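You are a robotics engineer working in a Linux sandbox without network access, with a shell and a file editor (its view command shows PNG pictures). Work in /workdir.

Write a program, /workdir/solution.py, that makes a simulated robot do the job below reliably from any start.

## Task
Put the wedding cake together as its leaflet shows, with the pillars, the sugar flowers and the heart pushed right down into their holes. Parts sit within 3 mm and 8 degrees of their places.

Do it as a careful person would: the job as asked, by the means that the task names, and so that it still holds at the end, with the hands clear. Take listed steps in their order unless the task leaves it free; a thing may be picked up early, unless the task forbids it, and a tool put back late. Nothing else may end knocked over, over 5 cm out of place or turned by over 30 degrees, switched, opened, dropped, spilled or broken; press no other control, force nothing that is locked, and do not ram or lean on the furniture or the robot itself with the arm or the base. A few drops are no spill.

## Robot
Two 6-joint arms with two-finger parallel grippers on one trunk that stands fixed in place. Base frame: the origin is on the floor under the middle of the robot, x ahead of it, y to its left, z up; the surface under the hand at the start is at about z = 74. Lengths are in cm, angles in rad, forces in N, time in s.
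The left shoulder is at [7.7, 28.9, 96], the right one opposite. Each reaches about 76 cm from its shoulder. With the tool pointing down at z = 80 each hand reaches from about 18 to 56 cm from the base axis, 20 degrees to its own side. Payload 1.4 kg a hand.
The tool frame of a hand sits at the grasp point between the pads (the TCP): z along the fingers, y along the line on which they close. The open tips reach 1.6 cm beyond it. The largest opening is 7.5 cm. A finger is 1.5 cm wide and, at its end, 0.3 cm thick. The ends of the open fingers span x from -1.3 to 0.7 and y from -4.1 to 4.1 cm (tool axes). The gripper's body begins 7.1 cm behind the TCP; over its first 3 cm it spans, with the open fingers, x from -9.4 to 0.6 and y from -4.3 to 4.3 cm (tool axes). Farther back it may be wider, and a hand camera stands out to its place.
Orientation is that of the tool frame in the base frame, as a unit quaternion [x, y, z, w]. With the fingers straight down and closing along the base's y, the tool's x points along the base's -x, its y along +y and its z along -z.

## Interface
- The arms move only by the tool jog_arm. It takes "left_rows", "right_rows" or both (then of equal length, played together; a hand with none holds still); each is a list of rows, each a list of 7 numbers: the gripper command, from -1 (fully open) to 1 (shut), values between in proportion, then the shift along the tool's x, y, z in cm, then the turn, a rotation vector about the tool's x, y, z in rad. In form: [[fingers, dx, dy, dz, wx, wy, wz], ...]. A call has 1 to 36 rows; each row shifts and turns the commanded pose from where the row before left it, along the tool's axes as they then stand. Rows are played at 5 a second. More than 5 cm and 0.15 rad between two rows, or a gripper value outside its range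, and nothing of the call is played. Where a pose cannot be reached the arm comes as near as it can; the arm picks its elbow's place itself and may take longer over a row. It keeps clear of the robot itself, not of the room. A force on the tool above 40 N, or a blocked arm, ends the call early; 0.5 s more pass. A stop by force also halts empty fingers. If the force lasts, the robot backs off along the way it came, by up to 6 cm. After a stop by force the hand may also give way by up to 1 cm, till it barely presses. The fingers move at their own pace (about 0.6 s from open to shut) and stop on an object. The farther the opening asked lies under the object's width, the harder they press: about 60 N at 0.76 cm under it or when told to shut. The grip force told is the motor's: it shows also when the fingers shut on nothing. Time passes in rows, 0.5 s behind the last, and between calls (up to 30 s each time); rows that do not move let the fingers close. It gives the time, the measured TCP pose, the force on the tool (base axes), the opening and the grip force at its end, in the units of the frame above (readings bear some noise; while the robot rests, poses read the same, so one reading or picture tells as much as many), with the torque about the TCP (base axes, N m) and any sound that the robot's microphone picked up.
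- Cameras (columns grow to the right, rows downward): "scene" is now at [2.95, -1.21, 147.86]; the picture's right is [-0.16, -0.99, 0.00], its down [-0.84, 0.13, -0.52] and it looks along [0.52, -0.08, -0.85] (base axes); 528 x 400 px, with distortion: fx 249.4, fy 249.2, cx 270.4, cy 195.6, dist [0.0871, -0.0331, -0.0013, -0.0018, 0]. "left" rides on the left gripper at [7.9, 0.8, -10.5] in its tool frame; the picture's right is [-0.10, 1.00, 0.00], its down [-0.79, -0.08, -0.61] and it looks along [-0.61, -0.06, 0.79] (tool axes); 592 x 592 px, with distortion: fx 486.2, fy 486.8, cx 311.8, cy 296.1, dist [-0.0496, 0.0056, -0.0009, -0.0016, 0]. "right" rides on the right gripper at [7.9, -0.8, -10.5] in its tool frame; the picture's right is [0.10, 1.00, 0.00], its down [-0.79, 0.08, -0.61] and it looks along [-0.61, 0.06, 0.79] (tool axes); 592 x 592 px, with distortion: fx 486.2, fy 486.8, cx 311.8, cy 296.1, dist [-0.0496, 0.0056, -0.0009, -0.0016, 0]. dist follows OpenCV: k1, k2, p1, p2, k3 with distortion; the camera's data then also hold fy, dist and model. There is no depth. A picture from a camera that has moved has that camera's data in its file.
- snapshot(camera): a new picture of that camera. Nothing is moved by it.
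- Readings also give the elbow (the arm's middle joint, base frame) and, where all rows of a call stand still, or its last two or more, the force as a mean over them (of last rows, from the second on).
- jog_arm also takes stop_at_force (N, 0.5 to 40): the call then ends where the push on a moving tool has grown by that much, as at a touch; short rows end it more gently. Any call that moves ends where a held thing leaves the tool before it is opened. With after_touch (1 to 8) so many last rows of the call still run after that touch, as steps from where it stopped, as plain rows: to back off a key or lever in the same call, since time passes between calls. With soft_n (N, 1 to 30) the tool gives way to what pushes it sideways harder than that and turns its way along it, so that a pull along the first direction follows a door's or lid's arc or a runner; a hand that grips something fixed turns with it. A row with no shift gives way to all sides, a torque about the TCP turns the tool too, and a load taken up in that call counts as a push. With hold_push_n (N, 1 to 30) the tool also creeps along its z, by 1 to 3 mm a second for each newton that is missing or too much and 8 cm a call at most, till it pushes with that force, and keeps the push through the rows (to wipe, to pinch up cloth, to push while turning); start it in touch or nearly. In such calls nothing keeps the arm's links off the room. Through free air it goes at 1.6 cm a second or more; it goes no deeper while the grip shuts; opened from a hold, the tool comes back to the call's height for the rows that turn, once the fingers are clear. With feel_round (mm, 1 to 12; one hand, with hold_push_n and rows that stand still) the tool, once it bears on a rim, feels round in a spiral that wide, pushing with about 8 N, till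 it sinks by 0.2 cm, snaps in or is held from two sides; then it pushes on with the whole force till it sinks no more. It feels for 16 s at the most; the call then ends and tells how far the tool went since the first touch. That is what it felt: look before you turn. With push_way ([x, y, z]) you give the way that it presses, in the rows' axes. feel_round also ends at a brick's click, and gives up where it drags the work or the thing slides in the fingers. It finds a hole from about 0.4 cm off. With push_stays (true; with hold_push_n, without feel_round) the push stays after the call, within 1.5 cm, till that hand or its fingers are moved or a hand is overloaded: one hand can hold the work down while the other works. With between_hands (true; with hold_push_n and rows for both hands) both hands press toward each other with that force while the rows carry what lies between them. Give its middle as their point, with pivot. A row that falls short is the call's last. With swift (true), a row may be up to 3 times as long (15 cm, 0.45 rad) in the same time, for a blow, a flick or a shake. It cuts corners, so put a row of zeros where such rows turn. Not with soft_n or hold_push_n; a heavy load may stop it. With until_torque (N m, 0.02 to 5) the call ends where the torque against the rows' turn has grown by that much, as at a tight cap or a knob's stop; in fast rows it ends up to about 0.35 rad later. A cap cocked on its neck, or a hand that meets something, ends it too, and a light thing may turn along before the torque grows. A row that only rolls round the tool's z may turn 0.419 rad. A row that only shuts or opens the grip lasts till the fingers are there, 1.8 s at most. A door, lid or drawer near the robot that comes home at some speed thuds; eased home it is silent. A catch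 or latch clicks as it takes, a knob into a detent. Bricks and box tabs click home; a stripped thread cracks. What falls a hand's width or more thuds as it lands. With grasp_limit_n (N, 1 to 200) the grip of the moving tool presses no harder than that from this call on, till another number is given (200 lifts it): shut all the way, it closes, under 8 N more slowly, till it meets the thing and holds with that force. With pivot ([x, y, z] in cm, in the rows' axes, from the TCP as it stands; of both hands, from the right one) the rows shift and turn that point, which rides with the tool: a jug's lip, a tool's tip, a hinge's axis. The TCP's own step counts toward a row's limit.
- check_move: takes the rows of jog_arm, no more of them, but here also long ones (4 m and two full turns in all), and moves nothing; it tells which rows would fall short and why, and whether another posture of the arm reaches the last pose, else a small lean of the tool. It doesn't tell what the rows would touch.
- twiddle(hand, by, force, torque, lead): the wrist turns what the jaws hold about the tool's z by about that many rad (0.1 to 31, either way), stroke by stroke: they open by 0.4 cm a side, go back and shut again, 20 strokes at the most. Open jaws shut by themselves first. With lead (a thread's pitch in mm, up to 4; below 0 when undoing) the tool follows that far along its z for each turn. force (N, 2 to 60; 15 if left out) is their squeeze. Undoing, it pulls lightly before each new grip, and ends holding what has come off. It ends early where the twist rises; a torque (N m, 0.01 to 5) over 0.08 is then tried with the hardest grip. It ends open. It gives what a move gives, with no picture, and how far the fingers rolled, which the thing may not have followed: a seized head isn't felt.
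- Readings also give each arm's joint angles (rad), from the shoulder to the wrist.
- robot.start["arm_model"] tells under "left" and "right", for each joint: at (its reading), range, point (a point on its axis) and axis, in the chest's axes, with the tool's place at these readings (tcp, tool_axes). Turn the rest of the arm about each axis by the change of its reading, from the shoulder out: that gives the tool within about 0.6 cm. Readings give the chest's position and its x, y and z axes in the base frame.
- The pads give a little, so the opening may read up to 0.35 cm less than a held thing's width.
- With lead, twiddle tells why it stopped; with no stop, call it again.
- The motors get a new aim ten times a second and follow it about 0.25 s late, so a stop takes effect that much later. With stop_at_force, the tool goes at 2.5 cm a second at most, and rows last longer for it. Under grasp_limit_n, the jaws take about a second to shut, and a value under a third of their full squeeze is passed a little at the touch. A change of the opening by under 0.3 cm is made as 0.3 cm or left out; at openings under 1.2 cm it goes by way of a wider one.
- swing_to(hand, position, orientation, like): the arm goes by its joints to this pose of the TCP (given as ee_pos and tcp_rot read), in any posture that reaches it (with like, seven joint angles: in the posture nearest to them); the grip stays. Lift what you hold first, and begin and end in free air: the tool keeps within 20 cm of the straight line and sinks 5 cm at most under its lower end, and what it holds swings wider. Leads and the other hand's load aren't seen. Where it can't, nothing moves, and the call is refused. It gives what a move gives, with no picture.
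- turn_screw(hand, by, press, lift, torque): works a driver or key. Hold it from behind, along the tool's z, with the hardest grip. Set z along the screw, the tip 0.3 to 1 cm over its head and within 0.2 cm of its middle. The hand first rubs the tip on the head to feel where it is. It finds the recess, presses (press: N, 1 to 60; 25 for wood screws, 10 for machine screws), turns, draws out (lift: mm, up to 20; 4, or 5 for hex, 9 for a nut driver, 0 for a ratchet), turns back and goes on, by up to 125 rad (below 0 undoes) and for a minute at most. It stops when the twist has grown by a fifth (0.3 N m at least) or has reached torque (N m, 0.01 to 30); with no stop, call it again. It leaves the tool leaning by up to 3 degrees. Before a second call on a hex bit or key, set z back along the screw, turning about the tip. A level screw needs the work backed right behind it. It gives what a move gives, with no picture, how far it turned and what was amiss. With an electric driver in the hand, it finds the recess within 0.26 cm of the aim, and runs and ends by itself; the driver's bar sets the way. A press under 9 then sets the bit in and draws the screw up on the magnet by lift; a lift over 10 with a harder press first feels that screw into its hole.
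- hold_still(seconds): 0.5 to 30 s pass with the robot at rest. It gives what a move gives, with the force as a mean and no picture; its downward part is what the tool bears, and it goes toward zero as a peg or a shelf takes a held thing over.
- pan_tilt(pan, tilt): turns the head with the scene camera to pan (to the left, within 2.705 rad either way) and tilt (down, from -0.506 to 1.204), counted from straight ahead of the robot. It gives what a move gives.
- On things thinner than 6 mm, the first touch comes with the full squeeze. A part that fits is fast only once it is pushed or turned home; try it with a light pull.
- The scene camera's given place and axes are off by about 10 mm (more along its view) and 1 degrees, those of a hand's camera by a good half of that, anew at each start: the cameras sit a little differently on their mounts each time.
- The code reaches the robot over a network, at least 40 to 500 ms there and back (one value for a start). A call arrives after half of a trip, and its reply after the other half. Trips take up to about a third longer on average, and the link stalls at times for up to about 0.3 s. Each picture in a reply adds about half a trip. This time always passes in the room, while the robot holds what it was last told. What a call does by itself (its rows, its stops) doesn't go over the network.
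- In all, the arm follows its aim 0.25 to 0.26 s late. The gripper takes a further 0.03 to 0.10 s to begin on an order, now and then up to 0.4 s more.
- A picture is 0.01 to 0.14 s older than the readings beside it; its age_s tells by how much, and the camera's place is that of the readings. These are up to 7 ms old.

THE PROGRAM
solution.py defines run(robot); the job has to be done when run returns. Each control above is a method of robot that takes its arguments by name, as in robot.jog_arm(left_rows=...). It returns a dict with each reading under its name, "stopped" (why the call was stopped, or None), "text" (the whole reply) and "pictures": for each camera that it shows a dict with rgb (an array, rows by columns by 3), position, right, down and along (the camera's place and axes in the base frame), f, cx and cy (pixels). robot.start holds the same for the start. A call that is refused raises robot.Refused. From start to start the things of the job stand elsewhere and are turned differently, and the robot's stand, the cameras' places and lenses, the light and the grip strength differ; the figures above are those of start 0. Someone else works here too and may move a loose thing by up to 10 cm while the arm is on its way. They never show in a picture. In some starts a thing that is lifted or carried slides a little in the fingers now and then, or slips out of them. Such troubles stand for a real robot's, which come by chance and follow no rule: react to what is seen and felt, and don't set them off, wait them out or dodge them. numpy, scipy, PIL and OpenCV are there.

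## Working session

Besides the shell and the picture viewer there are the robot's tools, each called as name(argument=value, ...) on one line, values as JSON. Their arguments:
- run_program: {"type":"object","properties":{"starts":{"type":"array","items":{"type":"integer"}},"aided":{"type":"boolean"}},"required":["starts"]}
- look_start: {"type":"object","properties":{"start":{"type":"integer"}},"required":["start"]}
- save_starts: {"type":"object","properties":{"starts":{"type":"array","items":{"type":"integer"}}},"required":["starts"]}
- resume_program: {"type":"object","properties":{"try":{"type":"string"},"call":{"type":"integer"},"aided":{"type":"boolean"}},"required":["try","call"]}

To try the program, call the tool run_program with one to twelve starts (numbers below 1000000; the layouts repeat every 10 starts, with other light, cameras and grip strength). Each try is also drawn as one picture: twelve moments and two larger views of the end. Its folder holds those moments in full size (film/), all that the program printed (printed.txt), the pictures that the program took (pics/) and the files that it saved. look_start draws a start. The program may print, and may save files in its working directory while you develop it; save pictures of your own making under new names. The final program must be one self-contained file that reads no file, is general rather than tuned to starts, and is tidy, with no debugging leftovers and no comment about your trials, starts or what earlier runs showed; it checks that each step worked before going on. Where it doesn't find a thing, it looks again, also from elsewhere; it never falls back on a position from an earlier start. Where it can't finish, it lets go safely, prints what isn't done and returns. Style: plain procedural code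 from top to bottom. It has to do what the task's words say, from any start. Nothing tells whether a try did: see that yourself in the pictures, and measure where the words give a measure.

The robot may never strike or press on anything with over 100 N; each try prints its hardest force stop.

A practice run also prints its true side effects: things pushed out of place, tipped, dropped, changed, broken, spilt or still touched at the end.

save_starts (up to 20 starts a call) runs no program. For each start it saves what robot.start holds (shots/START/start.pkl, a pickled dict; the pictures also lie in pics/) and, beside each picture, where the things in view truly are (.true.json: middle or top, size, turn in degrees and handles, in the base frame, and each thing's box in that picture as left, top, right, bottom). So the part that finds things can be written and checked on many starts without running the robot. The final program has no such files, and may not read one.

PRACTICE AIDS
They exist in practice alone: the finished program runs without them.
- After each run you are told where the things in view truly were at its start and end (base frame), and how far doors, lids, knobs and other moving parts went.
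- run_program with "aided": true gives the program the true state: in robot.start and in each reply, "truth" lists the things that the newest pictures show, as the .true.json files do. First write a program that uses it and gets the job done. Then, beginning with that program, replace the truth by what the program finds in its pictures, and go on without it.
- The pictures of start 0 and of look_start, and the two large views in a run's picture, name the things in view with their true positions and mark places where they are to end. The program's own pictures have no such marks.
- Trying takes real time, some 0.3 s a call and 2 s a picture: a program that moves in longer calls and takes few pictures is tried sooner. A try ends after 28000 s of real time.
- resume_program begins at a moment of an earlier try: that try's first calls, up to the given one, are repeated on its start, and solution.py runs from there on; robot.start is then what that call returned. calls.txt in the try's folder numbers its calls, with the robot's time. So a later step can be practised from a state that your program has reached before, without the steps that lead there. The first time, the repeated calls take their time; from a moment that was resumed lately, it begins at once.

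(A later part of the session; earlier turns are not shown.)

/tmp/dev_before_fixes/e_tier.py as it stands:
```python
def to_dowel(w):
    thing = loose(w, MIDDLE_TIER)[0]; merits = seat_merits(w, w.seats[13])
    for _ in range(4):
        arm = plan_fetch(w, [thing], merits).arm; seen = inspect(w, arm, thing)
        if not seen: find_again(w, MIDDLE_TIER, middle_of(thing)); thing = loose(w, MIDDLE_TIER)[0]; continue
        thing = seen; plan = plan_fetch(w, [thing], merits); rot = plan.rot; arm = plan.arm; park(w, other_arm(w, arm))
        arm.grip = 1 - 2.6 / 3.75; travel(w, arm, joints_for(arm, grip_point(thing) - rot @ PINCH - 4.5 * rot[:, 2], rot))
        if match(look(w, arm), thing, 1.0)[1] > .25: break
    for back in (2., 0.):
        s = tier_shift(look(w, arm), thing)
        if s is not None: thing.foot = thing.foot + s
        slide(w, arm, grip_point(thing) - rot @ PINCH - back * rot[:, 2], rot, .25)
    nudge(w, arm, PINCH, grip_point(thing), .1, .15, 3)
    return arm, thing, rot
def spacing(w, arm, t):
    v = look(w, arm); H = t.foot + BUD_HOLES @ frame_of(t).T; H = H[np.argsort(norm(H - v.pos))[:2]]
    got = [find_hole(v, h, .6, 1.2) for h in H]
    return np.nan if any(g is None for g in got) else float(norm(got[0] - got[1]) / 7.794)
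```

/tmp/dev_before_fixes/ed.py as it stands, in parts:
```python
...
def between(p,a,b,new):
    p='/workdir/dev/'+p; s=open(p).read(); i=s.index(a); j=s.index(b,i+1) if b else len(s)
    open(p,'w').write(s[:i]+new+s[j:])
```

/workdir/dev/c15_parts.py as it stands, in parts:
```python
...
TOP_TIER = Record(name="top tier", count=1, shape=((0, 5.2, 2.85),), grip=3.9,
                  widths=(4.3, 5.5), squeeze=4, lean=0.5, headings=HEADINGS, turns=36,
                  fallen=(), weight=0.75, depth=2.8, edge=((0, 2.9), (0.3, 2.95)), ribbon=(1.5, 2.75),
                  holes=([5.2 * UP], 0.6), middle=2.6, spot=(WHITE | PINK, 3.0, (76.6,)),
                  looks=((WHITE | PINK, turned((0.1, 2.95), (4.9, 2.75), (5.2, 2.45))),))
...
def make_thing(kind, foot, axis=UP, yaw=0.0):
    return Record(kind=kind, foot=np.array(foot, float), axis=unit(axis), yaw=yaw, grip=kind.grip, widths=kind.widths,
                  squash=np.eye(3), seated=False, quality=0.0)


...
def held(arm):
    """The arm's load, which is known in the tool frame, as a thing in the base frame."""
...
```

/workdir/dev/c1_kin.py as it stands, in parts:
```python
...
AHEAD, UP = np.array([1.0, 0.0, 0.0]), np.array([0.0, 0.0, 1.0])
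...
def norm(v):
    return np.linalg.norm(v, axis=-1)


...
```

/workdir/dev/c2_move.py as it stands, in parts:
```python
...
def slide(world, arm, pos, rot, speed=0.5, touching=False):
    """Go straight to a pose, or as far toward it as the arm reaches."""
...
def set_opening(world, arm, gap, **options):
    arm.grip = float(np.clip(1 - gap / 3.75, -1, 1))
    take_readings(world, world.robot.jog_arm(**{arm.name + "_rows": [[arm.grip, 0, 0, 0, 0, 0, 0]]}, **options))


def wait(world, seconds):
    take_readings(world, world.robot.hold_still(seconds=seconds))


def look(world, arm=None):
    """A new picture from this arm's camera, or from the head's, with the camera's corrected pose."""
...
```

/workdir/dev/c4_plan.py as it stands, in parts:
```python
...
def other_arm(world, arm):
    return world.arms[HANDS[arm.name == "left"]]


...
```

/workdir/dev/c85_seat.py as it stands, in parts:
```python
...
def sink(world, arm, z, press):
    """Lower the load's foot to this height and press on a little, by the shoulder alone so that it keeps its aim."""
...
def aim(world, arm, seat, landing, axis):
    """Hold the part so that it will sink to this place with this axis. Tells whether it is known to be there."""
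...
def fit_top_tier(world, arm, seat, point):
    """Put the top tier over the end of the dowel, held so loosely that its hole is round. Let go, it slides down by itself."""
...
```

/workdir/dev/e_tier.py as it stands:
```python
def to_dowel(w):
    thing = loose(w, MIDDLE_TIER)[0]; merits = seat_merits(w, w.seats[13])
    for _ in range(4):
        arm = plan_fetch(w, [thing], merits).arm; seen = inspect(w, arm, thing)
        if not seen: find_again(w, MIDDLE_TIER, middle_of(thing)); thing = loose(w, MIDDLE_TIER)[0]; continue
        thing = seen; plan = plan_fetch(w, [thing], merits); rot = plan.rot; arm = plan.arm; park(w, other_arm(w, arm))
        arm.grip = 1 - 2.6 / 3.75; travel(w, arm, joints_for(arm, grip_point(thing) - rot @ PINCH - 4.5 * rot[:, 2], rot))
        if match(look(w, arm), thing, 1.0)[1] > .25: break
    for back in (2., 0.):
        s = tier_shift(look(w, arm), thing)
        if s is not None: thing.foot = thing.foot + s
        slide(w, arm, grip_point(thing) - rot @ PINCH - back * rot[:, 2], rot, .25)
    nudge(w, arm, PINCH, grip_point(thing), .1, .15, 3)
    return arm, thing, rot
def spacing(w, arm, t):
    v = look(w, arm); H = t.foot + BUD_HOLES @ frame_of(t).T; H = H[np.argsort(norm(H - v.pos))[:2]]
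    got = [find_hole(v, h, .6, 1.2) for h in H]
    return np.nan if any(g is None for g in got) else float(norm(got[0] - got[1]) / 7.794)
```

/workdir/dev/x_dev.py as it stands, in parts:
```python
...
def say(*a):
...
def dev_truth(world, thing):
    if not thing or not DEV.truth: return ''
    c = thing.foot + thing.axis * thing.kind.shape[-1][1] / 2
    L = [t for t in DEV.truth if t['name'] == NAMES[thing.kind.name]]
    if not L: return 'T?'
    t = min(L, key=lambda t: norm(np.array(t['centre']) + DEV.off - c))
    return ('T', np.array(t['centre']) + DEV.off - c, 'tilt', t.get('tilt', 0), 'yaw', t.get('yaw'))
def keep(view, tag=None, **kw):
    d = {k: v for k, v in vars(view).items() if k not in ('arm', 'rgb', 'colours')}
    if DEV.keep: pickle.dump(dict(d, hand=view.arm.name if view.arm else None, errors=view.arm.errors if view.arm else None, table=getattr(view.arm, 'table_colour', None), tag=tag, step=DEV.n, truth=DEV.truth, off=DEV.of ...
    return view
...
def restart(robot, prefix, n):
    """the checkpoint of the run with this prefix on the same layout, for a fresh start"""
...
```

```bash
cd /workdir; cat dev/c2_move.py; cat dev/x_dev.py; cat dev/z_end.py
```

```text
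# ---------------------------------------------------------------- moving and looking

def take_readings(world, reply):
    world.reply = reply
    for arm in world.arms.values():
        q = nominal_joints(arm, np.array(reply[arm.name + "_ee_pos"]),
                           Rotation.from_quat(reply[arm.name + "_tcp_rot"]).as_matrix(), np.inf)
        if arm.q is not None:
            arm.heading = np.where(np.abs(q - arm.q) > 0.004, np.sign(q - arm.q), arm.heading)
        arm.q = q
        arm.pos, arm.rot = true_pose(arm, q, arm.heading)
        arm.gap, arm.squeeze = reply[arm.name + "_finger_gap"], reply[arm.name + "_grip_force"]
        arm.force = np.array(reply[arm.name + "_force"])


def rows_through(arm, aims, grip):
    """Rows for jog_arm that lead the commanded pose through these joint angles."""
    pos, rot = chain(arm, np.vstack([arm.aim, aims]))[:2]
    back = rot[:-1].transpose(0, 2, 1)
    steps = np.hstack([apply(back, np.diff(pos, axis=0)), rotvec(back @ rot[1:])])
    return [[float(grip), *map(float, step)] for step in steps]


def effort(arm, way):
    """The length of each step of a way through joint angles, in rows at full speed."""
    pos, rot = chain(arm, way)[:2]
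    turns = np.arccos(np.clip(((rot[..., :-1, :, :] * rot[..., 1:, :, :]).sum((-1, -2)) - 1) / 2, -1, 1))
    return np.maximum(norm(np.diff(pos, axis=-2)) / 4.8, turns / 0.145)


def spaced(arm, start, aims, longest=1.0):
    """The way from `start` through the joint angles, cut into steps of at most so many rows."""
    out = []
    for aim in aims:
        count = int(8 * effort(arm, np.linspace(start, aim, 9)).max() / longest) + 1
        out.extend(np.linspace(start, aim, count + 1)[1:])
        start = aim
    return np.array(out)


def take_over(world, arm):
    """Make the arm's present pose its commanded one, which is unknown at first and after a stop, and drifts over time."""
    arm.aim = arm.q
    pos, rot = chain(arm, arm.q)[:2]
    try:
        take_readings(world, world.robot.swing_to(hand=arm.name, position=pos.tolist(),
                                                  orientation=Rotation.from_matrix(rot).as_quat().tolist()))
    except world.robot.Refused as e:  #D
        say('!! swing refused', str(e)[:150])  #D
    except world.robot.Refused:
        pass


def sagging(arm, q):
    """How far the load's weight is expected to pull each joint away from its command."""
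    pos, _, points, axes = chain(arm, np.array(q))
    return weight_torque(points, axes, pos, arm.weight) / STIFFNESS


def learn_give(arm, goal):
    """Take in how far the loaded arm hangs from the joint angles that it was to reach."""
    sag = sagging(arm, goal)
    arm.give = np.clip(arm.give + 0.5 * (arm.q - goal) * sag / (sag ** 2 + 0.02 ** 2), 0.9, 2)


def play(world, arm, aims, **options):
    """Command the joint angles, one in each row. Tells whether all of them were played."""
    aims = aims - arm.droop - arm.give * sagging(arm, aims)
    aims = spaced(arm, arm.aim, np.clip(aims, JOINT_LOW + 0.005, JOINT_HIGH - 0.005))
    for first in range(0, len(aims), 36):
        part = aims[first:first + 36]
        reply = world.robot.jog_arm(**{arm.name + "_rows": rows_through(arm, part, arm.grip)}, **options)
        arm.aim = part[-1]
        take_readings(world, reply)
        if reply["stopped"] or "out of reach" in reply["text"]:
            take_over(world, arm)
            return False
    return True


def strain(arm, q):
    """Each joint's friction at joint angles q, as a share of its usual one: the shoulder's grows with its load."""
    return np.where(np.arange(6) == 1, (np.abs(gravity_torque(arm, q)) + 2) / 10, 1)


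def glide(world, arm, aims, speed=0.85, touching=False):
    """Ease through the joint angles, leading each joint by its friction, which is learned in free air."""
    way = np.vstack([arm.q, spaced(arm, arm.q, aims, 0.25)])
    gone = np.concatenate([[0], np.cumsum(effort(arm, way) + 1e-6)])
    count = np.ceil(gone[-1] / speed + 2.2)
    row = np.arange(count)
    pace = np.minimum(1, np.minimum((row + 0.6) / 2.2, (count - row - 0.4) / 3))
    q = np.column_stack([np.interp(np.cumsum(pace) / pace.sum() * gone[-1], gone, joint) for joint in way.T])
    turning = np.clip(np.diff(np.vstack([arm.q, q]), axis=0) / pace[:, None] / 0.003, -1, 1)
    led = q + turning * arm.trail * strain(arm, q)
    if not play(world, arm, np.vstack([led, led[-1], led[-1], q[-1]])):
        return False
    DEV.glides.append((arm.name, speed, count, q[-1], q[-1] - way[0], turning[-1], q[-1] - arm.q, arm.trail, bool(arm.load), arm.droop))  #D
    if not touching:
        learn_give(arm, q[-1])
        last_way = np.trunc(turning[-3:].mean(0))
        short = np.clip(q[-1] - arm.q, -0.01, 0.01) * last_way
        arm.trail = np.clip(arm.trail + 0.12 * short, 0.3 * FRICTION, 2.2 * FRICTION)
        arm.droop = np.clip(arm.droop - 0.1 * short * last_way, -1.2 * FRICTION, 1.2 * FRICTION)
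    return True


def straight_way(arm, start, goal, count):
    """Joint angles (..., count, 6) on which the tool goes straight from one posture to another."""
    (p, r), (p_goal, r_goal) = chain(arm, start)[:2], chain(arm, goal)[:2]
    share = np.linspace(0, 1, count)[:, None]
    turns = rotvec(np.nan_to_num(np.swapaxes(r, -1, -2) @ r_goal).reshape(-1, 3, 3)).reshape(p.shape)
    steps = rotation((turns[..., None, :] * share).reshape(-1, 3)).reshape(p.shape[:-1] + (count, 3, 3))
    return nominal_joints(arm, p[..., None, :] + (p_goal - p)[..., None, :] * share, r[..., None, :, :] @ steps)


def slide(world, arm, pos, rot, speed=0.5, touching=False):
    """Go straight to a pose, or as far toward it as the arm reaches."""
    goal = joints_for(arm, pos, rot)
    if joint_room(goal) < 0:
        share = np.linspace(0, 1, 12)[:, None]
        way = joints_for(arm, arm.pos + share * (pos - arm.pos), rot)
        goal = np.vstack([arm.q, way[joint_room(way) > 0]])[-1]
    way = straight_way(arm, arm.q, goal, 7)[1:]
    return glide(world, arm, np.vstack([way[joint_room(way) > 0], goal]), speed, touching)


def levers(arm, point):
    """How far a point of the tool goes for a turn of each joint, (3, 6)."""
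    pos, rot, points, axes = chain(arm, arm.q + arm.zero)
    return np.cross(axes, pos + rot @ point - points).T


def nudge(world, arm, point, target, within=0.06, height_within=0.2, tries=6):
    """Bring a point of the tool right to a target by short pulses that overcome the joints' stiction."""
    worst = norm(target - arm.pos - arm.rot @ point) + 0.35
    for attempt in range(tries + 1):
        miss = target - arm.pos - arm.rot @ point
        if attempt == tries or norm(miss) > worst or norm(miss[:2]) < within and abs(miss[2]) < height_within:
            return miss
        lever, start, wanted = levers(arm, point), arm.q, np.zeros(6)
        if abs(miss[2]) > height_within:
            wanted[[1, 3, 4]] = np.linalg.solve(lever[:, [1, 3, 4]], miss)
        else:
            wanted[[3, 4]] = np.linalg.solve(lever[:2, [3, 4]], miss[:2])
        wanted = np.clip(wanted, -0.06, 0.06) * (np.abs(wanted) * norm(lever.T) > within / 2)
        far, way = np.abs(wanted) > 0.012, np.sign(wanted)
        lead = way * arm.stiction * strain(arm, start)
        play(world, arm, [start + lead + wanted * np.where(far, 1.2, 2.2), start + wanted + 0.8 * far * lead, start + wanted])
        DEV.nudges.append((arm.name, start, wanted, arm.q - start, arm.stiction, arm.trail, arm.droop, arm.weight, DEV.n))  #D
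        learn_give(arm, start + wanted)
        short = np.clip(way * (wanted - (arm.q - start)), -0.004, 0.004)
        arm.stiction = np.clip(arm.stiction + 0.7 * short, 0.5 * FRICTION, 2.2 * FRICTION)


def set_opening(world, arm, gap, **options):
    arm.grip = float(np.clip(1 - gap / 3.75, -1, 1))
    take_readings(world, world.robot.jog_arm(**{arm.name + "_rows": [[arm.grip, 0, 0, 0, 0, 0, 0]]}, **options))


def wait(world, seconds):
    take_readings(world, world.robot.hold_still(seconds=seconds))


def look(world, arm=None):
    """A new picture from this arm's camera, or from the head's, with the camera's corrected pose."""
    name = arm.name if arm else "scene"
    shot = world.robot.snapshot(camera=name)["pictures"][name]
    view = Record(arm=arm, rgb=np.asarray(shot["rgb"]), colours=None, dist=np.array(shot.get("dist", np.zeros(5)), float),
                  matrix=np.array([[shot["f"], 0, shot["cx"]], [0, shot.get("fy", shot["f"]), shot["cy"]], [0, 0, 1]]),
                  pos=np.array(shot["position"], float), rot=np.column_stack([shot["right"], shot["down"], shot["along"]]))
    if arm:
        rot = view.rot @ arm.mount_rot.T
        view.q = nominal_joints(arm, view.pos - rot @ arm.mount_pos, rot, np.inf)
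        view.heading, view.gap = arm.heading, arm.gap
        place_view(view)
    return view


def place_view(view):
    view.tool_pos, view.tool_rot = true_pose(view.arm, view.q, view.heading)
    view.pos = view.tool_pos + view.tool_rot @ view.arm.cam_pos
    view.rot = view.tool_rot @ view.arm.cam_rot


def project(view, points):
    """Pixels of base-frame points (..., 3)."""
    local = (np.asarray(points, float) - view.pos) @ view.rot
    depth = np.maximum(local[..., 2], 0.5)
    x, y = np.clip(local[..., 0] / depth, -1.6, 1.6), np.clip(local[..., 1] / depth, -1.6, 1.6)
    k1, k2, p1, p2, k3 = view.dist
    r2 = x * x + y * y
    gain = 1 + r2 * (k1 + r2 * (k2 + r2 * k3))
    u = x * gain + 2 * p1 * x * y + p2 * (r2 + 2 * x * x)
    v = y * gain + p1 * (r2 + 2 * y * y) + 2 * p2 * x * y
    return np.stack([view.matrix[0, 0] * u + view.matrix[0, 2], view.matrix[1, 1] * v + view.matrix[1, 2]], -1)


def straighten(view, pixels):
    """Pixels as points (x, y, 1) in the camera's frame."""
    flat = cv2.undistortPoints(np.asarray(pixels, float).reshape(-1, 1, 2), view.matrix, view.dist)
    return np.hstack([flat[:, 0], np.ones((len(flat), 1))])


def on_level(view, pixels, z):
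    """Where the rays through these pixels meet the level plane at height z."""
    rays = straighten(view, pixels) @ view.rot.T
    return view.pos + rays * (z - view.pos[2]) / np.minimum(rays[:, 2:], -1e-3)


import pickle, time, io
DEV = Record(log=[], f=None, truth=None, off=np.zeros(3), n=0, keep=True, glides=[], nudges=[])
def say(*a):
    if DEV.f is None: DEV.f = open('log.txt', 'w')
    def fmt(x):
        if isinstance(x, float): return '%.2f' % x
        if isinstance(x, np.ndarray): return '[' + ' '.join(('%.2f' % v).replace('0.', '.', int(abs(v) < .995)) for v in x.ravel()) + ']'
        if isinstance(x, (tuple, list)): return '(' + ' '.join(map(fmt, x)) + ')'
        if isinstance(x, dict): return ' '.join('%s:%s' % (k, fmt(v)) for k, v in x.items())
        return str(x)
    print(*map(fmt, a), file=DEV.f, flush=True)
NAMES = {'middle tier': 'middle cake tier', 'top tier': 'top cake tier', 'pillar': 'cake pillar', 'collar': 'pillar collar', 'rose': 'sugar rose', 'large rose': 'large sugar rose', 'rosebud': 'sugar rosebud', 'heart': 'heart topper'}
def dev_thing(t): return t and (t.kind.name, t.foot.copy(), t.axis.copy(), float(t.yaw), float(t.quality))
def dev_truth(world, thing):
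    if not thing or not DEV.truth: return ''
    c = thing.foot + thing.axis * thing.kind.shape[-1][1] / 2
    L = [t for t in DEV.truth if t['name'] == NAMES[thing.kind.name]]
    if not L: return 'T?'
    t = min(L, key=lambda t: norm(np.array(t['centre']) + DEV.off - c))
    return ('T', np.array(t['centre']) + DEV.off - c, 'tilt', t.get('tilt', 0), 'yaw', t.get('yaw'))
def keep(view, tag=None, **kw):
    d = {k: v for k, v in vars(view).items() if k not in ('arm', 'rgb', 'colours')}
    if DEV.keep: pickle.dump(dict(d, hand=view.arm.name if view.arm else None, errors=view.arm.errors if view.arm else None, table=getattr(view.arm, 'table_colour', None), tag=tag, step=DEV.n, truth=DEV.truth, off=DEV.off, png=cv2.imencode('.jpg', view.rgb[..., ::-1], [1, 97, cv2.IMWRITE_JPEG_SAMPLING_FACTOR, cv2.IMWRITE_JPEG_SAMPLING_FACTOR_444])[1], **kw), open('log.pkl', 'ab'))
    return view
def note(reply):
    return [x for x in reply['text'].split('\n') if not x.startswith(('left_', 'right_', 'chest', 'head pan', 'time_s', 'stops so far', 'left joints', 'right joints')) and x.strip()]
class Spy:
    def __init__(s, robot): s.r, s.start, s.Refused, s.calls = robot, robot.start, robot.Refused, 0
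    def __getattr__(s, name):
        def call(**k):
            if s.calls > getattr(DEV, 'budget', 2600): raise RuntimeError('BUDGET')
            r = getattr(s.r, name)(**k); s.calls += 1; DEV.truth = r.get('truth') or DEV.truth
            if name != 'snapshot' and (r['stopped'] or note(r)): say('!!', name, r['time_s'], str(r['stopped'])[:90], str(note(r))[:170])
            return r
        return call
class Pk(pickle.Pickler):
    def persistent_id(s, o): return o.name if any(o is k for k in KINDS) else None
class Un(pickle.Unpickler):
    def persistent_load(s, n): return next(k for k in KINDS if k.name == n)
def checkpoint(world, n):
    d = {k: v for k, v in vars(world).items() if k not in ('robot', 'reply')}
    pickle.dump((DEV.glides, DEV.nudges), open('glides.pkl', 'wb'))
    Pk(open('w%s.pkl' % n, 'wb')).dump((d, DEV.off)); say('=== CHECKPOINT', n, 'call', world.robot.calls, 't', world.reply['time_s'], 'cpu', time.process_time())
def resume(robot, run, n, call=0):
    d, DEV.off = Un(open('/workdir/runs/%s/w%s.pkl' % (run, n), 'rb')).load(); w = Record(robot=Spy(robot), **d); w.robot.calls = call
    for a in w.arms.values():
        if a.trail.ndim == 2: a.trail, a.droop = a.trail.mean(0), (a.trail[1] - a.trail[0]) / 2; a.stiction = a.trail * 1.1
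    for t in w.things: t.squash = np.eye(3); t.grip, t.widths = t.kind.grip, t.kind.widths; t.seated = getattr(t, 'seated', None) or bool(getattr(t, 'seat', None))
    take_readings(w, robot.start); blind(w); w.seats = seats_of(w); upgrade(w); return w
def upgrade(w):
    for k, v in dict(refuted=[], slips=0).items(): vars(w).setdefault(k, v)
    for a in w.arms.values(): vars(a).setdefault('failed', []); vars(a).setdefault('give', np.array([1, 1.1, 1, 1.2, 1.2, 1]))
    return w
def blind(w):
    if 'truth' in w.robot.start and not getattr(w, 'blind', 0): w.blind = 1; w.robot.pan_tilt(pan=2.6, tilt=-.5); w.robot.snapshot(camera='scene')
def fresh(robot):
    w = Record(robot=Spy(robot), arms={h: make_arm(robot.start, h) for h in HANDS}, things=[], fixtures={}, refuted=[], slips=0, random=np.random.default_rng(0))
    take_readings(w, robot.start); say('ready', get_ready(w), w.cake, w.reply['time_s'])
    c = [t for t in DEV.truth or [] if t['name'] == 'bottom cake tier']
    if c: DEV.off = np.array([*(w.cake[:2] - c[0]['centre'][:2]), 0])
    blind(w); survey(w)
    for t in w.things: say('  found', dev_thing(t))
    w.seats = seats_of(w); return w
def steps(w, which):
    for n in which:
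        DEV.n = n; checkpoint(w, n); ok = place(w, n); say('RESULT', n, w.seats[n].kind.name, ok)
        if not ok: return
    checkpoint(w, n + 1)
    for a in w.arms.values(): a.grip = -1.; park(w, a)
def restart(robot, prefix, n):
    """the checkpoint of the run with this prefix on the same layout, for a fresh start"""
    import glob
    T = {t['name']: t['centre'] for t in robot.start['truth']}; best = None
    for d in glob.glob('/workdir/runs/%s*/w%s.pkl' % (prefix, n)):
        w = Un(open(d, 'rb')).load()[0]
        m = norm(w['cake'][:2] - T['bottom cake tier'][:2]) + sum(min(norm(t.foot[:2] - T[NAMES[k.name]][:2]) for t in w['things'] if t.kind is k) for k in TIERS if NAMES[k.name] in T and any(t.kind is k for t in w['things']))
        if best is None or m < best[0]: best = m, d
    d, DEV.off = Un(open(best[1], 'rb')).load(); w = Record(robot=Spy(robot), **d); say('restart', best)
    for a in w.arms.values(): a.load, a.weight, a.grip = None, 0., -1.
    take_readings(w, robot.start); blind(w); upgrade(w)
    for a in w.arms.values(): take_over(w, a)
    for a in w.arms.values(): park(w, a)
    w.seats = seats_of(w); return w
_run = run
def run(robot):
    import traceback
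    try: _run(robot)
    except Exception: say('CRASH', traceback.format_exc()[-900:]); print('CRASH')
```

```bash
cd /workdir; python3 - <<'E'
exec(open('/workdir/dev/ed.py').read())
between('c85_seat.py','def fit_top_tier','def shows_ribbon','''def fit_top_tier(world, arm, seat, point):
    """Bring the top tier's hole right onto the end of the dowel. Once let go, it slides down by itself."""
    if not aim(world, arm, seat, seat.point, UP):
        return False
    sink(world, arm, seat.point[2] + 0.1, 0.05)
    keep(look(world, other_arm(world, arm)), 'tier'); say('  sunk', held(arm).foot - seat.point, arm.force, dev_truth(world, make_thing(TOP_TIER, seat.point)))  #D
    return norm((held(arm).foot - seat.point)[:2]) < 0.17


''')
E
cat dev/ed.py; grep -n -A14 "def fit_top_tier" dev/c85_seat.py
cat > dev/e44.py <<'E'
def run(robot):
    w = restart(robot, '047', 13); arm, thing, rot = to_dowel(w)
    gf = lambda: '%.2f/%.1f' % (arm.gap, arm.squeeze)
    s0 = spacing(w, arm, thing); dent = 0
    for L, a in [(7.9, 4.5), (7.9, 3.0), (7, 4.5), (7.9, 5.5)] * 5:
        set_opening(w, arm, a, grasp_limit_n=200); wait(w, .5); g = arm.gap; t0 = w.reply['time_s']
        set_opening(w, arm, 0, grasp_limit_n=L); r = [gf(), '%.1fs' % (w.reply['time_s'] - t0)]; F = [0, arm.squeeze]
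        if arm.gap > 1.06: r.append('WIDE')
        else:
          while len(F) < 5 or max(F[-2:]) > 13:
            if arm.squeeze > 13 and (arm.gap < 0.9 or F[-2] > 13): r.append('BAD'); break
            wait(w, .5); F.append(arm.squeeze); r.append(gf())
        if max(F) > 19 or arm.gap < .93:
            set_opening(w, arm, 2.6); wait(w, 2); dent = 1 - spacing(w, arm, thing) / s0; r.append('dent %.0f' % (100 * dent))
        say('L', L, '%.1f' % g, *r)
        if not dent < .06: break
    arm.grip = 1 - 2.8 / 3.75; slide(w, arm, arm.pos - 5 * rot[:, 2], rot, .3)
E
./mk dev/e_tier.py dev/e44.py
```

```text
def sub(p,*pairs):
    p='/workdir/dev/'+p; s=open(p).read()
    for a,b in zip(pairs[::2],pairs[1::2]):
        assert s.count(a)==1,(p,a,s.count(a)); s=s.replace(a,b)
    open(p,'w').write(s)
def between(p,a,b,new):
    p='/workdir/dev/'+p; s=open(p).read(); i=s.index(a); j=s.index(b,i+1) if b else len(s)
    open(p,'w').write(s[:i]+new+s[j:])
268:def fit_top_tier(world, arm, seat, point):
269-    """Bring the top tier's hole right onto the end of the dowel. Once let go, it slides down by itself."""
270-    if not aim(world, arm, seat, seat.point, UP):
271-        return False
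272-    sink(world, arm, seat.point[2] + 0.1, 0.05)
273-    keep(look(world, other_arm(world, arm)), 'tier'); say('  sunk', held(arm).foot - seat.point, arm.force, dev_truth(world, make_thing(TOP_TIER, seat.point)))  #D
274-    return norm((held(arm).foot - seat.point)[:2]) < 0.17
275-
276-
277-def shows_ribbon(view, tier):
278-    """Whether the picture shows pink where the tier's ribbon faces the camera."""
279-    height, radius = tier.kind.ribbon
280-    facing = np.degrees(np.arctan2(*(view.pos - tier.foot)[1::-1]))
281-    points = tier.foot + ring(radius, facing + np.linspace(-50, 50, 15)) + (height - np.array([0.4, 0.7, 1.0]))[:, None, None] * UP
282-    return sample(view, points, colours(view) & (PINK | RED) > 0).mean() > 0.3
```

run_program(starts=[50,51,52,53,54,55,56,57], aided=true)

```text
start 50: the program ran to its end; ended at 326 s after 205 calls; force stops 0; side effects: none; picture: runs/058_start50/film.png
truly, at the start (base frame, cm): bottom cake tier middle [53.3, -3.4, 78.1], turned -90.0 degrees; middle cake tier middle [59.9, 18.2, 78.7], turned -178.0 degrees; top cake tier middle [45.4, 23.3, 76.6], turned -170.0 degrees; cake pillar middle [42.8, 34.1, 80.7], turned -94.0 degrees; pillar collar middle [38.7, 12.3, 74.8], turned 71.0 degrees; cake pillar middle [48.8, 33.7, 80.7], turned -94.0 degrees; pillar collar middle [37.6, 23.2, 74.8], turned 8.0 degrees; cake pillar middle [54.8, 33.3, 80.7], turned -94.0 degrees; pillar collar middle [32.5, 21.8, 74.8], turned -141.0 degrees; sugar rose middle [46.5, -48.7, 76.1], turned 143.0 degrees; sugar rose middle [57.9, -33.7, 76.1], turned 170.0 degrees; sugar rose middle [38.6, -54.9, 76.2], turned -23.0 degrees; sugar rose middle [35.1, 2.2, 76.2], turned -28.0 degrees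; sugar rose middle [55.8, -38.5, 75.0], turned -112.0 degrees; sugar rose middle [47.3, -56.7, 76.2], turned -161.0 degrees; sugar rosebud middle [33.5, -33.8, 76.0], turned 93.0 degrees
truly, at the end (base frame, cm): bottom cake tier middle [53.3, -3.4, 78.1], turned -90.0 degrees; middle cake tier middle [66.1, 16.3, 78.7], turned -178.0 degrees; top cake tier middle [45.4, 23.3, 76.6], turned -170.0 degrees; cake pillar middle [42.8, 34.1, 80.7], turned -94.0 degrees; pillar collar middle [38.7, 12.3, 74.8], turned 71.0 degrees; cake pillar middle [48.8, 33.7, 80.7], turned -94.0 degrees; pillar collar middle [37.6, 23.2, 74.8], turned 8.0 degrees; cake pillar middle [54.8, 33.3, 80.7], turned -94.0 degrees; pillar collar middle [32.5, 21.8, 74.8], turned -141.0 degrees; sugar rose middle [46.5, -48.7, 76.1], turned 143.0 degrees; sugar rose middle [57.9, -33.7, 76.1], turned 170.0 degrees; sugar rose middle [38.6, -54.9, 76.2], turned -23.0 degrees; sugar rose middle [35.1, 2.2, 76.2], turned -28.0 degrees; sugar rose middle [55.8, -38.5, 75.0], turned -112.0 degrees; sugar rose middle [47.3, -56.7, 76.2], turned -161.0 degrees; sugar rosebud middle [33.5, -33.8, 76.0], turned 93.0 degrees

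start 51: the program ran to its end; ended at 191 s after 118 calls; force stops 0; side effects: none; picture: runs/058_start51/film.png
truly, at the start (base frame, cm): bottom cake tier middle [45.5, 5.0, 78.1], turned -90.0 degrees; middle cake tier middle [47.9, 28.4, 78.7], turned -82.0 degrees; top cake tier middle [41.3, 53.0, 76.6], turned 126.0 degrees; cake pillar middle [39.5, 41.5, 80.7], turned -90.0 degrees; pillar collar middle [26.9, 19.5, 74.8], turned -71.0 degrees; cake pillar middle [45.5, 41.5, 80.7], turned -90.0 degrees; pillar collar middle [28.1, 29.5, 74.8], turned -43.0 degrees; cake pillar middle [51.5, 41.5, 80.7], turned -90.0 degrees; pillar collar middle [50.3, 52.8, 74.8], turned 134.0 degrees; sugar rose middle [28.6, 6.7, 76.2], turned -82.0 degrees; sugar rose middle [32.1, -9.5, 75.0], turned 161.0 degrees; sugar rose middle [31.2, -41.6, 76.2], turned 49.0 degrees; sugar rose middle [51.6, -28.2, 76.0], turned -44.0 degrees; sugar rose middle [34.6, -37.6, 76.2], turned 50.0 degrees; sugar rose middle [49.6, -25.5, 76.1], turned 111.0 degrees; sugar rosebud middle [27.8, -14.9, 76.1], turned 177.0 degrees
truly, at the end (base frame, cm): bottom cake tier middle [45.5, 5.0, 78.1], turned -90.0 degrees; middle cake tier middle [47.8, 28.5, 78.7], turned -82.0 degrees; top cake tier middle [41.3, 53.0, 76.6], turned 126.0 degrees; cake pillar middle [39.5, 41.5, 80.7], turned -90.0 degrees; pillar collar middle [26.9, 19.5, 74.8], turned -71.0 degrees; cake pillar middle [45.5, 41.5, 80.7], turned -90.0 degrees; pillar collar middle [28.1, 29.5, 74.8], turned -43.0 degrees; cake pillar middle [51.5, 41.5, 80.7], turned -90.0 degrees; pillar collar middle [50.3, 52.8, 74.8], turned 134.0 degrees; sugar rose middle [28.6, 6.7, 76.2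], turned -82.0 degrees; sugar rose middle [32.1, -9.5, 75.0], turned 161.0 degrees; sugar rose middle [31.2, -41.6, 76.2], turned 49.0 degrees; sugar rose middle [51.6, -28.2, 76.0], turned -44.0 degrees; sugar rose middle [34.6, -37.6, 76.2], turned 50.0 degrees; sugar rose middle [49.6, -25.5, 76.1], turned 111.0 degrees; sugar rosebud middle [27.8, -14.9, 76.1], turned 177.0 degrees

start 52: the program ran to its end; ended at 206 s after 131 calls; force stops 0; side effects: cake mid broken; picture: runs/058_start52/film.png
truly, at the start (base frame, cm): bottom cake tier middle [45.5, -5.0, 78.1], turned -90.0 degrees; middle cake tier middle [54.3, 17.5, 78.7], turned -75.0 degrees; top cake tier middle [39.0, 44.4, 76.6], turned -39.0 degrees; cake pillar middle [44.7, 33.6, 80.7], turned -94.0 degrees; pillar collar middle [28.5, 3.5, 74.8], turned -63.0 degrees; cake pillar middle [50.7, 33.1, 80.7], turned -94.0 degrees; pillar collar middle [27.7, -13.3, 74.8], turned -153.0 degrees; cake pillar middle [56.7, 32.7, 80.7], turned -94.0 degrees; pillar collar middle [37.6, 23.7, 74.8], turned -106.0 degrees; sugar rose middle [28.5, -42.4, 76.2], turned -42.0 degrees; sugar rose middle [51.3, -49.3, 76.2], turned 26.0 degrees; sugar rose middle [29.4, -50.6, 76.1], turned -25.0 degrees; sugar rose middle [26.7, -19.2, 76.2], turned -113.0 degrees; sugar rose middle [43.6, -55.1, 75.3], turned -152.0 degrees; sugar rose middle [43.8, -49.7, 76.2], turned 21.0 degrees; sugar rosebud middle [27.0, -37.7, 76.0], turned 91.0 degrees
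truly, at the end (base frame, cm): bottom cake tier middle [45.5, -5.0, 78.1], turned -90.0 degrees; middle cake tier middle [54.4, 17.0, 78.7], turned -78.0 degrees; top cake tier middle [39.0, 44.4, 76.6], turned -39.0 degrees; cake pillar middle [44.7, 33.6, 80.7], turned -94.0 degrees; pillar collar middle [28.5, 3.5, 74.8], turned -63.0 degrees; cake pillar middle [50.7, 33.1, 80.7], turned -94.0 degrees; pillar collar middle [27.7, -13.3, 74.8], turned -153.0 degrees; cake pillar middle [56.7, 32.7, 80.7], turned -94.0 degrees; pillar collar middle [37.6, 23.7, 74.8], turned -106.0 degrees; sugar rose middle [28.5, -42.4, 76.2], turned -42.0 degrees; sugar rose middle [51.3, -49.3, 76.2], turned 26.0 degrees; sugar rose middle [29.4, -50.6, 76.1], turned -25.0 degrees; sugar rose middle [26.7, -19.2, 76.2], turned -113.0 degrees; sugar rose middle [43.6, -55.1, 75.3], turned -152.0 degrees; sugar rose middle [43.8, -49.7, 76.2], turned 21.0 degrees; sugar rosebud middle [27.0, -37.7, 76.0], turned 91.0 degrees

start 53: the program ran to its end; ended at 212 s after 118 calls; force stops 0; side effects: none; picture: runs/058_start53/film.png
truly, at the start (base frame, cm): bottom cake tier middle [45.5, -5.0, 78.1], turned -90.0 degrees; middle cake tier middle [50.0, 17.9, 78.7], turned -71.0 degrees; top cake tier middle [31.9, 24.1, 76.6], turned -147.0 degrees; cake pillar middle [37.3, 36.9, 80.7], turned -97.0 degrees; pillar collar middle [62.3, 21.3, 74.8], turned -114.0 degrees; cake pillar middle [43.2, 36.2, 80.7], turned -97.0 degrees; pillar collar middle [32.2, 10.3, 74.8], turned 9.0 degrees; cake pillar middle [49.2, 35.6, 80.7], turned -97.0 degrees; pillar collar middle [29.9, 35.9, 74.8], turned 8.0 degrees; sugar rose middle [49.6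, -43.0, 76.2], turned 149.0 degrees; sugar rose middle [50.2, -24.1, 76.2], turned -104.0 degrees; sugar rose middle [28.6, -50.0, 75.0], turned -96.0 degrees; sugar rose middle [27.5, 4.6, 76.2], turned -7.0 degrees; sugar rose middle [32.9, -42.2, 76.1], turned 58.0 degrees; sugar rose middle [43.8, -28.0, 77.0], turned -90.0 degrees; sugar rosebud middle [28.7, -4.0, 76.1], turned -23.0 degrees
truly, at the end (base frame, cm): bottom cake tier middle [45.5, -5.0, 78.1], turned -90.0 degrees; middle cake tier middle [49.8, 17.8, 78.7], turned -73.0 degrees; top cake tier middle [31.9, 24.1, 76.6], turned -147.0 degrees; cake pillar middle [37.3, 36.9, 80.7], turned -97.0 degrees; cake pillar middle [43.2, 36.2, 80.7], turned -97.0 degrees; pillar collar middle [32.2, 10.3, 74.8], turned 9.0 degrees; cake pillar middle [49.2, 35.6, 80.7], turned -97.0 degrees; pillar collar middle [29.9, 35.9, 74.8], turned 8.0 degrees; sugar rose middle [49.6, -43.0, 76.2], turned 149.0 degrees; sugar rose middle [50.2, -24.1, 76.2], turned -104.0 degrees; sugar rose middle [28.6, -50.0, 75.0], turned -96.0 degrees; sugar rose middle [27.5, 4.6, 76.2], turned -7.0 degrees; sugar rose middle [32.9, -42.2, 76.1], turned 58.0 degrees; sugar rose middle [43.8, -28.0, 77.0], turned -90.0 degrees; sugar rosebud middle [28.7, -4.0, 76.1], turned -23.0 degrees; sugar rosebud middle [41.6, -50.2, 76.0], turned -54.0 degrees

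start 54: the program ran to its end; ended at 202 s after 117 calls; force stops 0; side effects: none; picture: runs/058_start54/film.png
truly, at the start (base frame, cm): bottom cake tier middle [57.5, 0.8, 78.1], turned -92.0 degrees; middle cake tier middle [58.5, 23.3, 78.7], turned 86.0 degrees; top cake tier middle [39.7, 8.3, 76.6], turned 87.0 degrees; cake pillar middle [53.8, 39.8, 80.7], turned -81.0 degrees; pillar collar middle [43.5, 27.7, 74.8], turned 80.0 degrees; cake pillar middle [59.7, 40.8, 80.7], turned -81.0 degrees; pillar collar middle [43.4, 17.0, 74.8], turned -31.0 degrees; pillar collar middle [40.6, 46.2, 74.8], turned -97.0 degrees; sugar rose middle [38.5, -9.4, 76.2], turned -4.0 degrees; sugar rose middle [41.3, -44.7, 76.1], turned 131.0 degrees; sugar rose middle [59.5, -37.9, 76.2], turned 172.0 degrees; sugar rose middle [61.9, -32.2, 76.3], turned 133.0 degrees; sugar rose middle [49.7, -47.4, 76.2], turned 116.0 degrees; sugar rose middle [36.4, -24.4, 75.3], turned 99.0 degrees; sugar rosebud middle [37.7, -30.8, 76.0], turned 24.0 degrees; sugar rosebud middle [37.0, -15.1, 76.0], turned 82.0 degrees
truly, at the end (base frame, cm): bottom cake tier middle [57.5, 0.8, 78.1], turned -92.0 degrees; middle cake tier middle [58.6, 22.9, 78.7], turned 90.0 degrees; top cake tier middle [39.7, 8.3, 76.6], turned 87.0 degrees; cake pillar middle [53.8, 39.8, 80.7], turned -81.0 degrees; pillar collar middle [43.5, 27.7, 74.8], turned 80.0 degrees; cake pillar middle [59.7, 40.8, 80.7], turned -81.0 degrees; pillar collar middle [43.4, 17.0, 74.8], turned -31.0 degrees; cake pillar middle [65.6, 41.7, 80.7], turned -81.0 degrees; pillar collar middle [40.6, 46.2, 74.8], turned -97.0 degrees; sugar rose middle [38.5, -9.4, 76.2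], turned -4.0 degrees; sugar rose middle [41.3, -44.7, 76.1], turned 131.0 degrees; sugar rose middle [59.5, -37.9, 76.2], turned 172.0 degrees; sugar rose middle [61.9, -32.2, 76.3], turned 133.0 degrees; sugar rose middle [49.7, -47.4, 76.2], turned 116.0 degrees; sugar rose middle [36.4, -24.4, 75.3], turned 99.0 degrees; sugar rosebud middle [37.7, -30.8, 76.0], turned 24.0 degrees

start 55: the program ran to its end; ended at 133 s after 78 calls; force stops 0; side effects: cake mid broken; picture: runs/058_start55/film.png
truly, at the start (base frame, cm): bottom cake tier middle [40.5, -5.0, 78.1], turned -90.0 degrees; middle cake tier middle [58.8, 17.4, 78.7], turned -6.0 degrees; top cake tier middle [30.5, 12.9, 76.6], turned 71.0 degrees; cake pillar middle [27.2, 23.9, 80.7], turned -90.0 degrees; pillar collar middle [22.7, 8.2, 74.8], turned -106.0 degrees; cake pillar middle [33.2, 23.9, 80.7], turned -90.0 degrees; pillar collar middle [30.2, 44.8, 74.8], turned 12.0 degrees; cake pillar middle [39.2, 23.8, 80.7], turned -90.0 degrees; pillar collar middle [46.1, 39.4, 74.8], turned -31.0 degrees; sugar rose middle [23.5, -22.2, 76.2], turned 71.0 degrees; sugar rose middle [21.0, -45.2, 76.2], turned 115.0 degrees; sugar rose middle [25.1, -36.7, 77.0], turned 132.0 degrees; sugar rose middle [39.1, -57.3, 75.3], turned 33.0 degrees; sugar rose middle [34.0, -35.1, 77.0], turned 150.0 degrees; sugar rose middle [44.7, -37.7, 76.2], turned -124.0 degrees; sugar rosebud middle [31.9, -13.7, 75.4], turned 132.0 degrees
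truly, at the end (base frame, cm): bottom cake tier middle [40.5, -5.0, 78.1], turned -90.0 degrees; middle cake tier middle [58.7, 17.5, 78.7], turned -7.0 degrees; top cake tier middle [30.5, 12.9, 76.6], turned 71.0 degrees; cake pillar middle [27.2, 23.9, 80.7], turned -90.0 degrees; pillar collar middle [22.7, 8.2, 74.8], turned -106.0 degrees; cake pillar middle [33.2, 23.9, 80.7], turned -90.0 degrees; pillar collar middle [30.2, 44.8, 74.8], turned 12.0 degrees; cake pillar middle [39.2, 23.8, 80.7], turned -90.0 degrees; pillar collar middle [46.1, 39.4, 74.8], turned -31.0 degrees; sugar rose middle [23.5, -22.2, 76.2], turned 71.0 degrees; sugar rose middle [21.0, -45.2, 76.2], turned 115.0 degrees; sugar rose middle [25.1, -36.7, 77.0], turned 132.0 degrees; sugar rose middle [39.1, -57.3, 75.3], turned 33.0 degrees; sugar rose middle [34.0, -35.1, 77.0], turned 150.0 degrees; sugar rose middle [44.7, -37.7, 76.2], turned -124.0 degrees; sugar rosebud middle [31.9, -13.7, 75.4], turned 132.0 degrees

start 56: the program ran to its end; ended at 93 s after 56 calls; force stops 0; side effects: cake mid broken; picture: runs/058_start56/film.png
truly, at the start (base frame, cm): bottom cake tier middle [49.3, 6.1, 78.1], turned -90.0 degrees; middle cake tier middle [63.0, 28.4, 78.7], turned -179.0 degrees; top cake tier middle [49.8, 24.4, 76.6], turned 62.0 degrees; cake pillar middle [36.1, 37.4, 80.7], turned -88.0 degrees; pillar collar middle [31.5, 29.7, 74.8], turned -158.0 degrees; cake pillar middle [42.1, 37.7, 80.7], turned -88.0 degrees; pillar collar middle [37.5, 24.1, 74.8], turned 128.0 degrees; cake pillar middle [48.1, 37.9, 80.7], turned -88.0 degrees; pillar collar middle [30.2, 13.3, 74.8], turned -157.0 degrees; sugar rose middle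 [32.3, 6.9, 76.2], turned 127.0 degrees; sugar rose middle [48.2, -36.0, 75.3], turned -177.0 degrees; sugar rose middle [27.6, -26.1, 76.2], turned 63.0 degrees; sugar rose middle [45.5, -10.3, 76.2], turned -50.0 degrees; sugar rose middle [28.0, -14.4, 76.2], turned -105.0 degrees; sugar rose middle [49.7, -29.3, 75.0], turned -101.0 degrees; sugar rosebud middle [31.4, -0.1, 76.1], turned 132.0 degrees
truly, at the end (base frame, cm): bottom cake tier middle [49.3, 6.1, 78.1], turned -90.0 degrees; middle cake tier middle [63.0, 28.4, 78.7], turned -178.0 degrees; top cake tier middle [49.8, 24.4, 76.6], turned 62.0 degrees; cake pillar middle [36.1, 37.4, 80.7], turned -88.0 degrees; pillar collar middle [31.5, 29.7, 74.8], turned -158.0 degrees; cake pillar middle [42.1, 37.7, 80.7], turned -88.0 degrees; pillar collar middle [37.5, 24.1, 74.8], turned 128.0 degrees; cake pillar middle [48.1, 37.9, 80.7], turned -88.0 degrees; pillar collar middle [30.2, 13.3, 74.8], turned -157.0 degrees; sugar rose middle [32.3, 6.9, 76.2], turned 127.0 degrees; sugar rose middle [48.2, -36.0, 75.3], turned -177.0 degrees; sugar rose middle [27.6, -26.1, 76.2], turned 63.0 degrees; sugar rose middle [45.5, -10.3, 76.2], turned -50.0 degrees; sugar rose middle [28.0, -14.4, 76.2], turned -105.0 degrees; sugar rose middle [49.7, -29.3, 75.0], turned -101.0 degrees; sugar rosebud middle [31.4, -0.1, 76.1], turned 132.0 degrees

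start 57: the program ran to its end; ended at 227 s after 131 calls; force stops 0; side effects: none; picture: runs/058_start57/film.png
truly, at the start (base frame, cm): bottom cake tier middle [50.5, -10.0, 78.1], turned -90.0 degrees; middle cake tier middle [62.8, 11.8, 78.7], turned -82.0 degrees; top cake tier middle [40.9, 16.7, 76.6], turned 132.0 degrees; cake pillar middle [55.4, 30.8, 80.7], turned -107.0 degrees; pillar collar middle [34.4, -11.3, 74.8], turned -151.0 degrees; pillar collar middle [47.0, 27.5, 74.8], turned -179.0 degrees; pillar collar middle [31.9, 18.3, 74.8], turned -123.0 degrees; sugar rose middle [54.5, -51.9, 76.2], turned -64.0 degrees; sugar rose middle [50.3, -25.3, 75.3], turned 56.0 degrees; sugar rose middle [32.5, -40.5, 76.2], turned 63.0 degrees; sugar rose middle [55.0, -25.1, 76.2], turned -8.0 degrees; sugar rose middle [30.7, -47.3, 76.2], turned -67.0 degrees; sugar rose middle [54.8, -37.5, 76.2], turned 79.0 degrees; sugar rosebud middle [35.4, -52.5, 76.1], turned 131.0 degrees; sugar rosebud middle [47.0, -58.1, 76.0], turned 108.0 degrees; sugar rosebud middle [33.0, -23.2, 76.0], turned 155.0 degrees
truly, at the end (base frame, cm): bottom cake tier middle [50.5, -10.0, 78.1], turned -90.0 degrees; middle cake tier middle [62.7, 11.8, 78.7], turned -84.0 degrees; top cake tier middle [40.9, 16.7, 76.6], turned 132.0 degrees; cake pillar middle [55.4, 30.8, 80.7], turned -107.0 degrees; pillar collar middle [34.4, -11.3, 74.8], turned -151.0 degrees; pillar collar middle [47.0, 27.5, 74.8], turned -179.0 degrees; pillar collar middle [31.9, 18.3, 74.8], turned -123.0 degrees; sugar rose middle [54.5, -51.9, 76.2], turned -64.0 degrees; sugar rose middle [50.3, -25.3, 75.3], turned 56.0 degrees; sugar rose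 middle [32.5, -40.5, 76.2], turned 63.0 degrees; sugar rose middle [55.0, -25.1, 76.2], turned -8.0 degrees; sugar rose middle [30.7, -47.3, 76.2], turned -67.0 degrees; sugar rose middle [54.8, -37.5, 76.2], turned 79.0 degrees; sugar rosebud middle [35.4, -52.5, 76.1], turned 131.0 degrees; sugar rosebud middle [47.0, -58.1, 76.0], turned 108.0 degrees; sugar rosebud middle [33.0, -23.2, 76.0], turned 155.0 degrees
```

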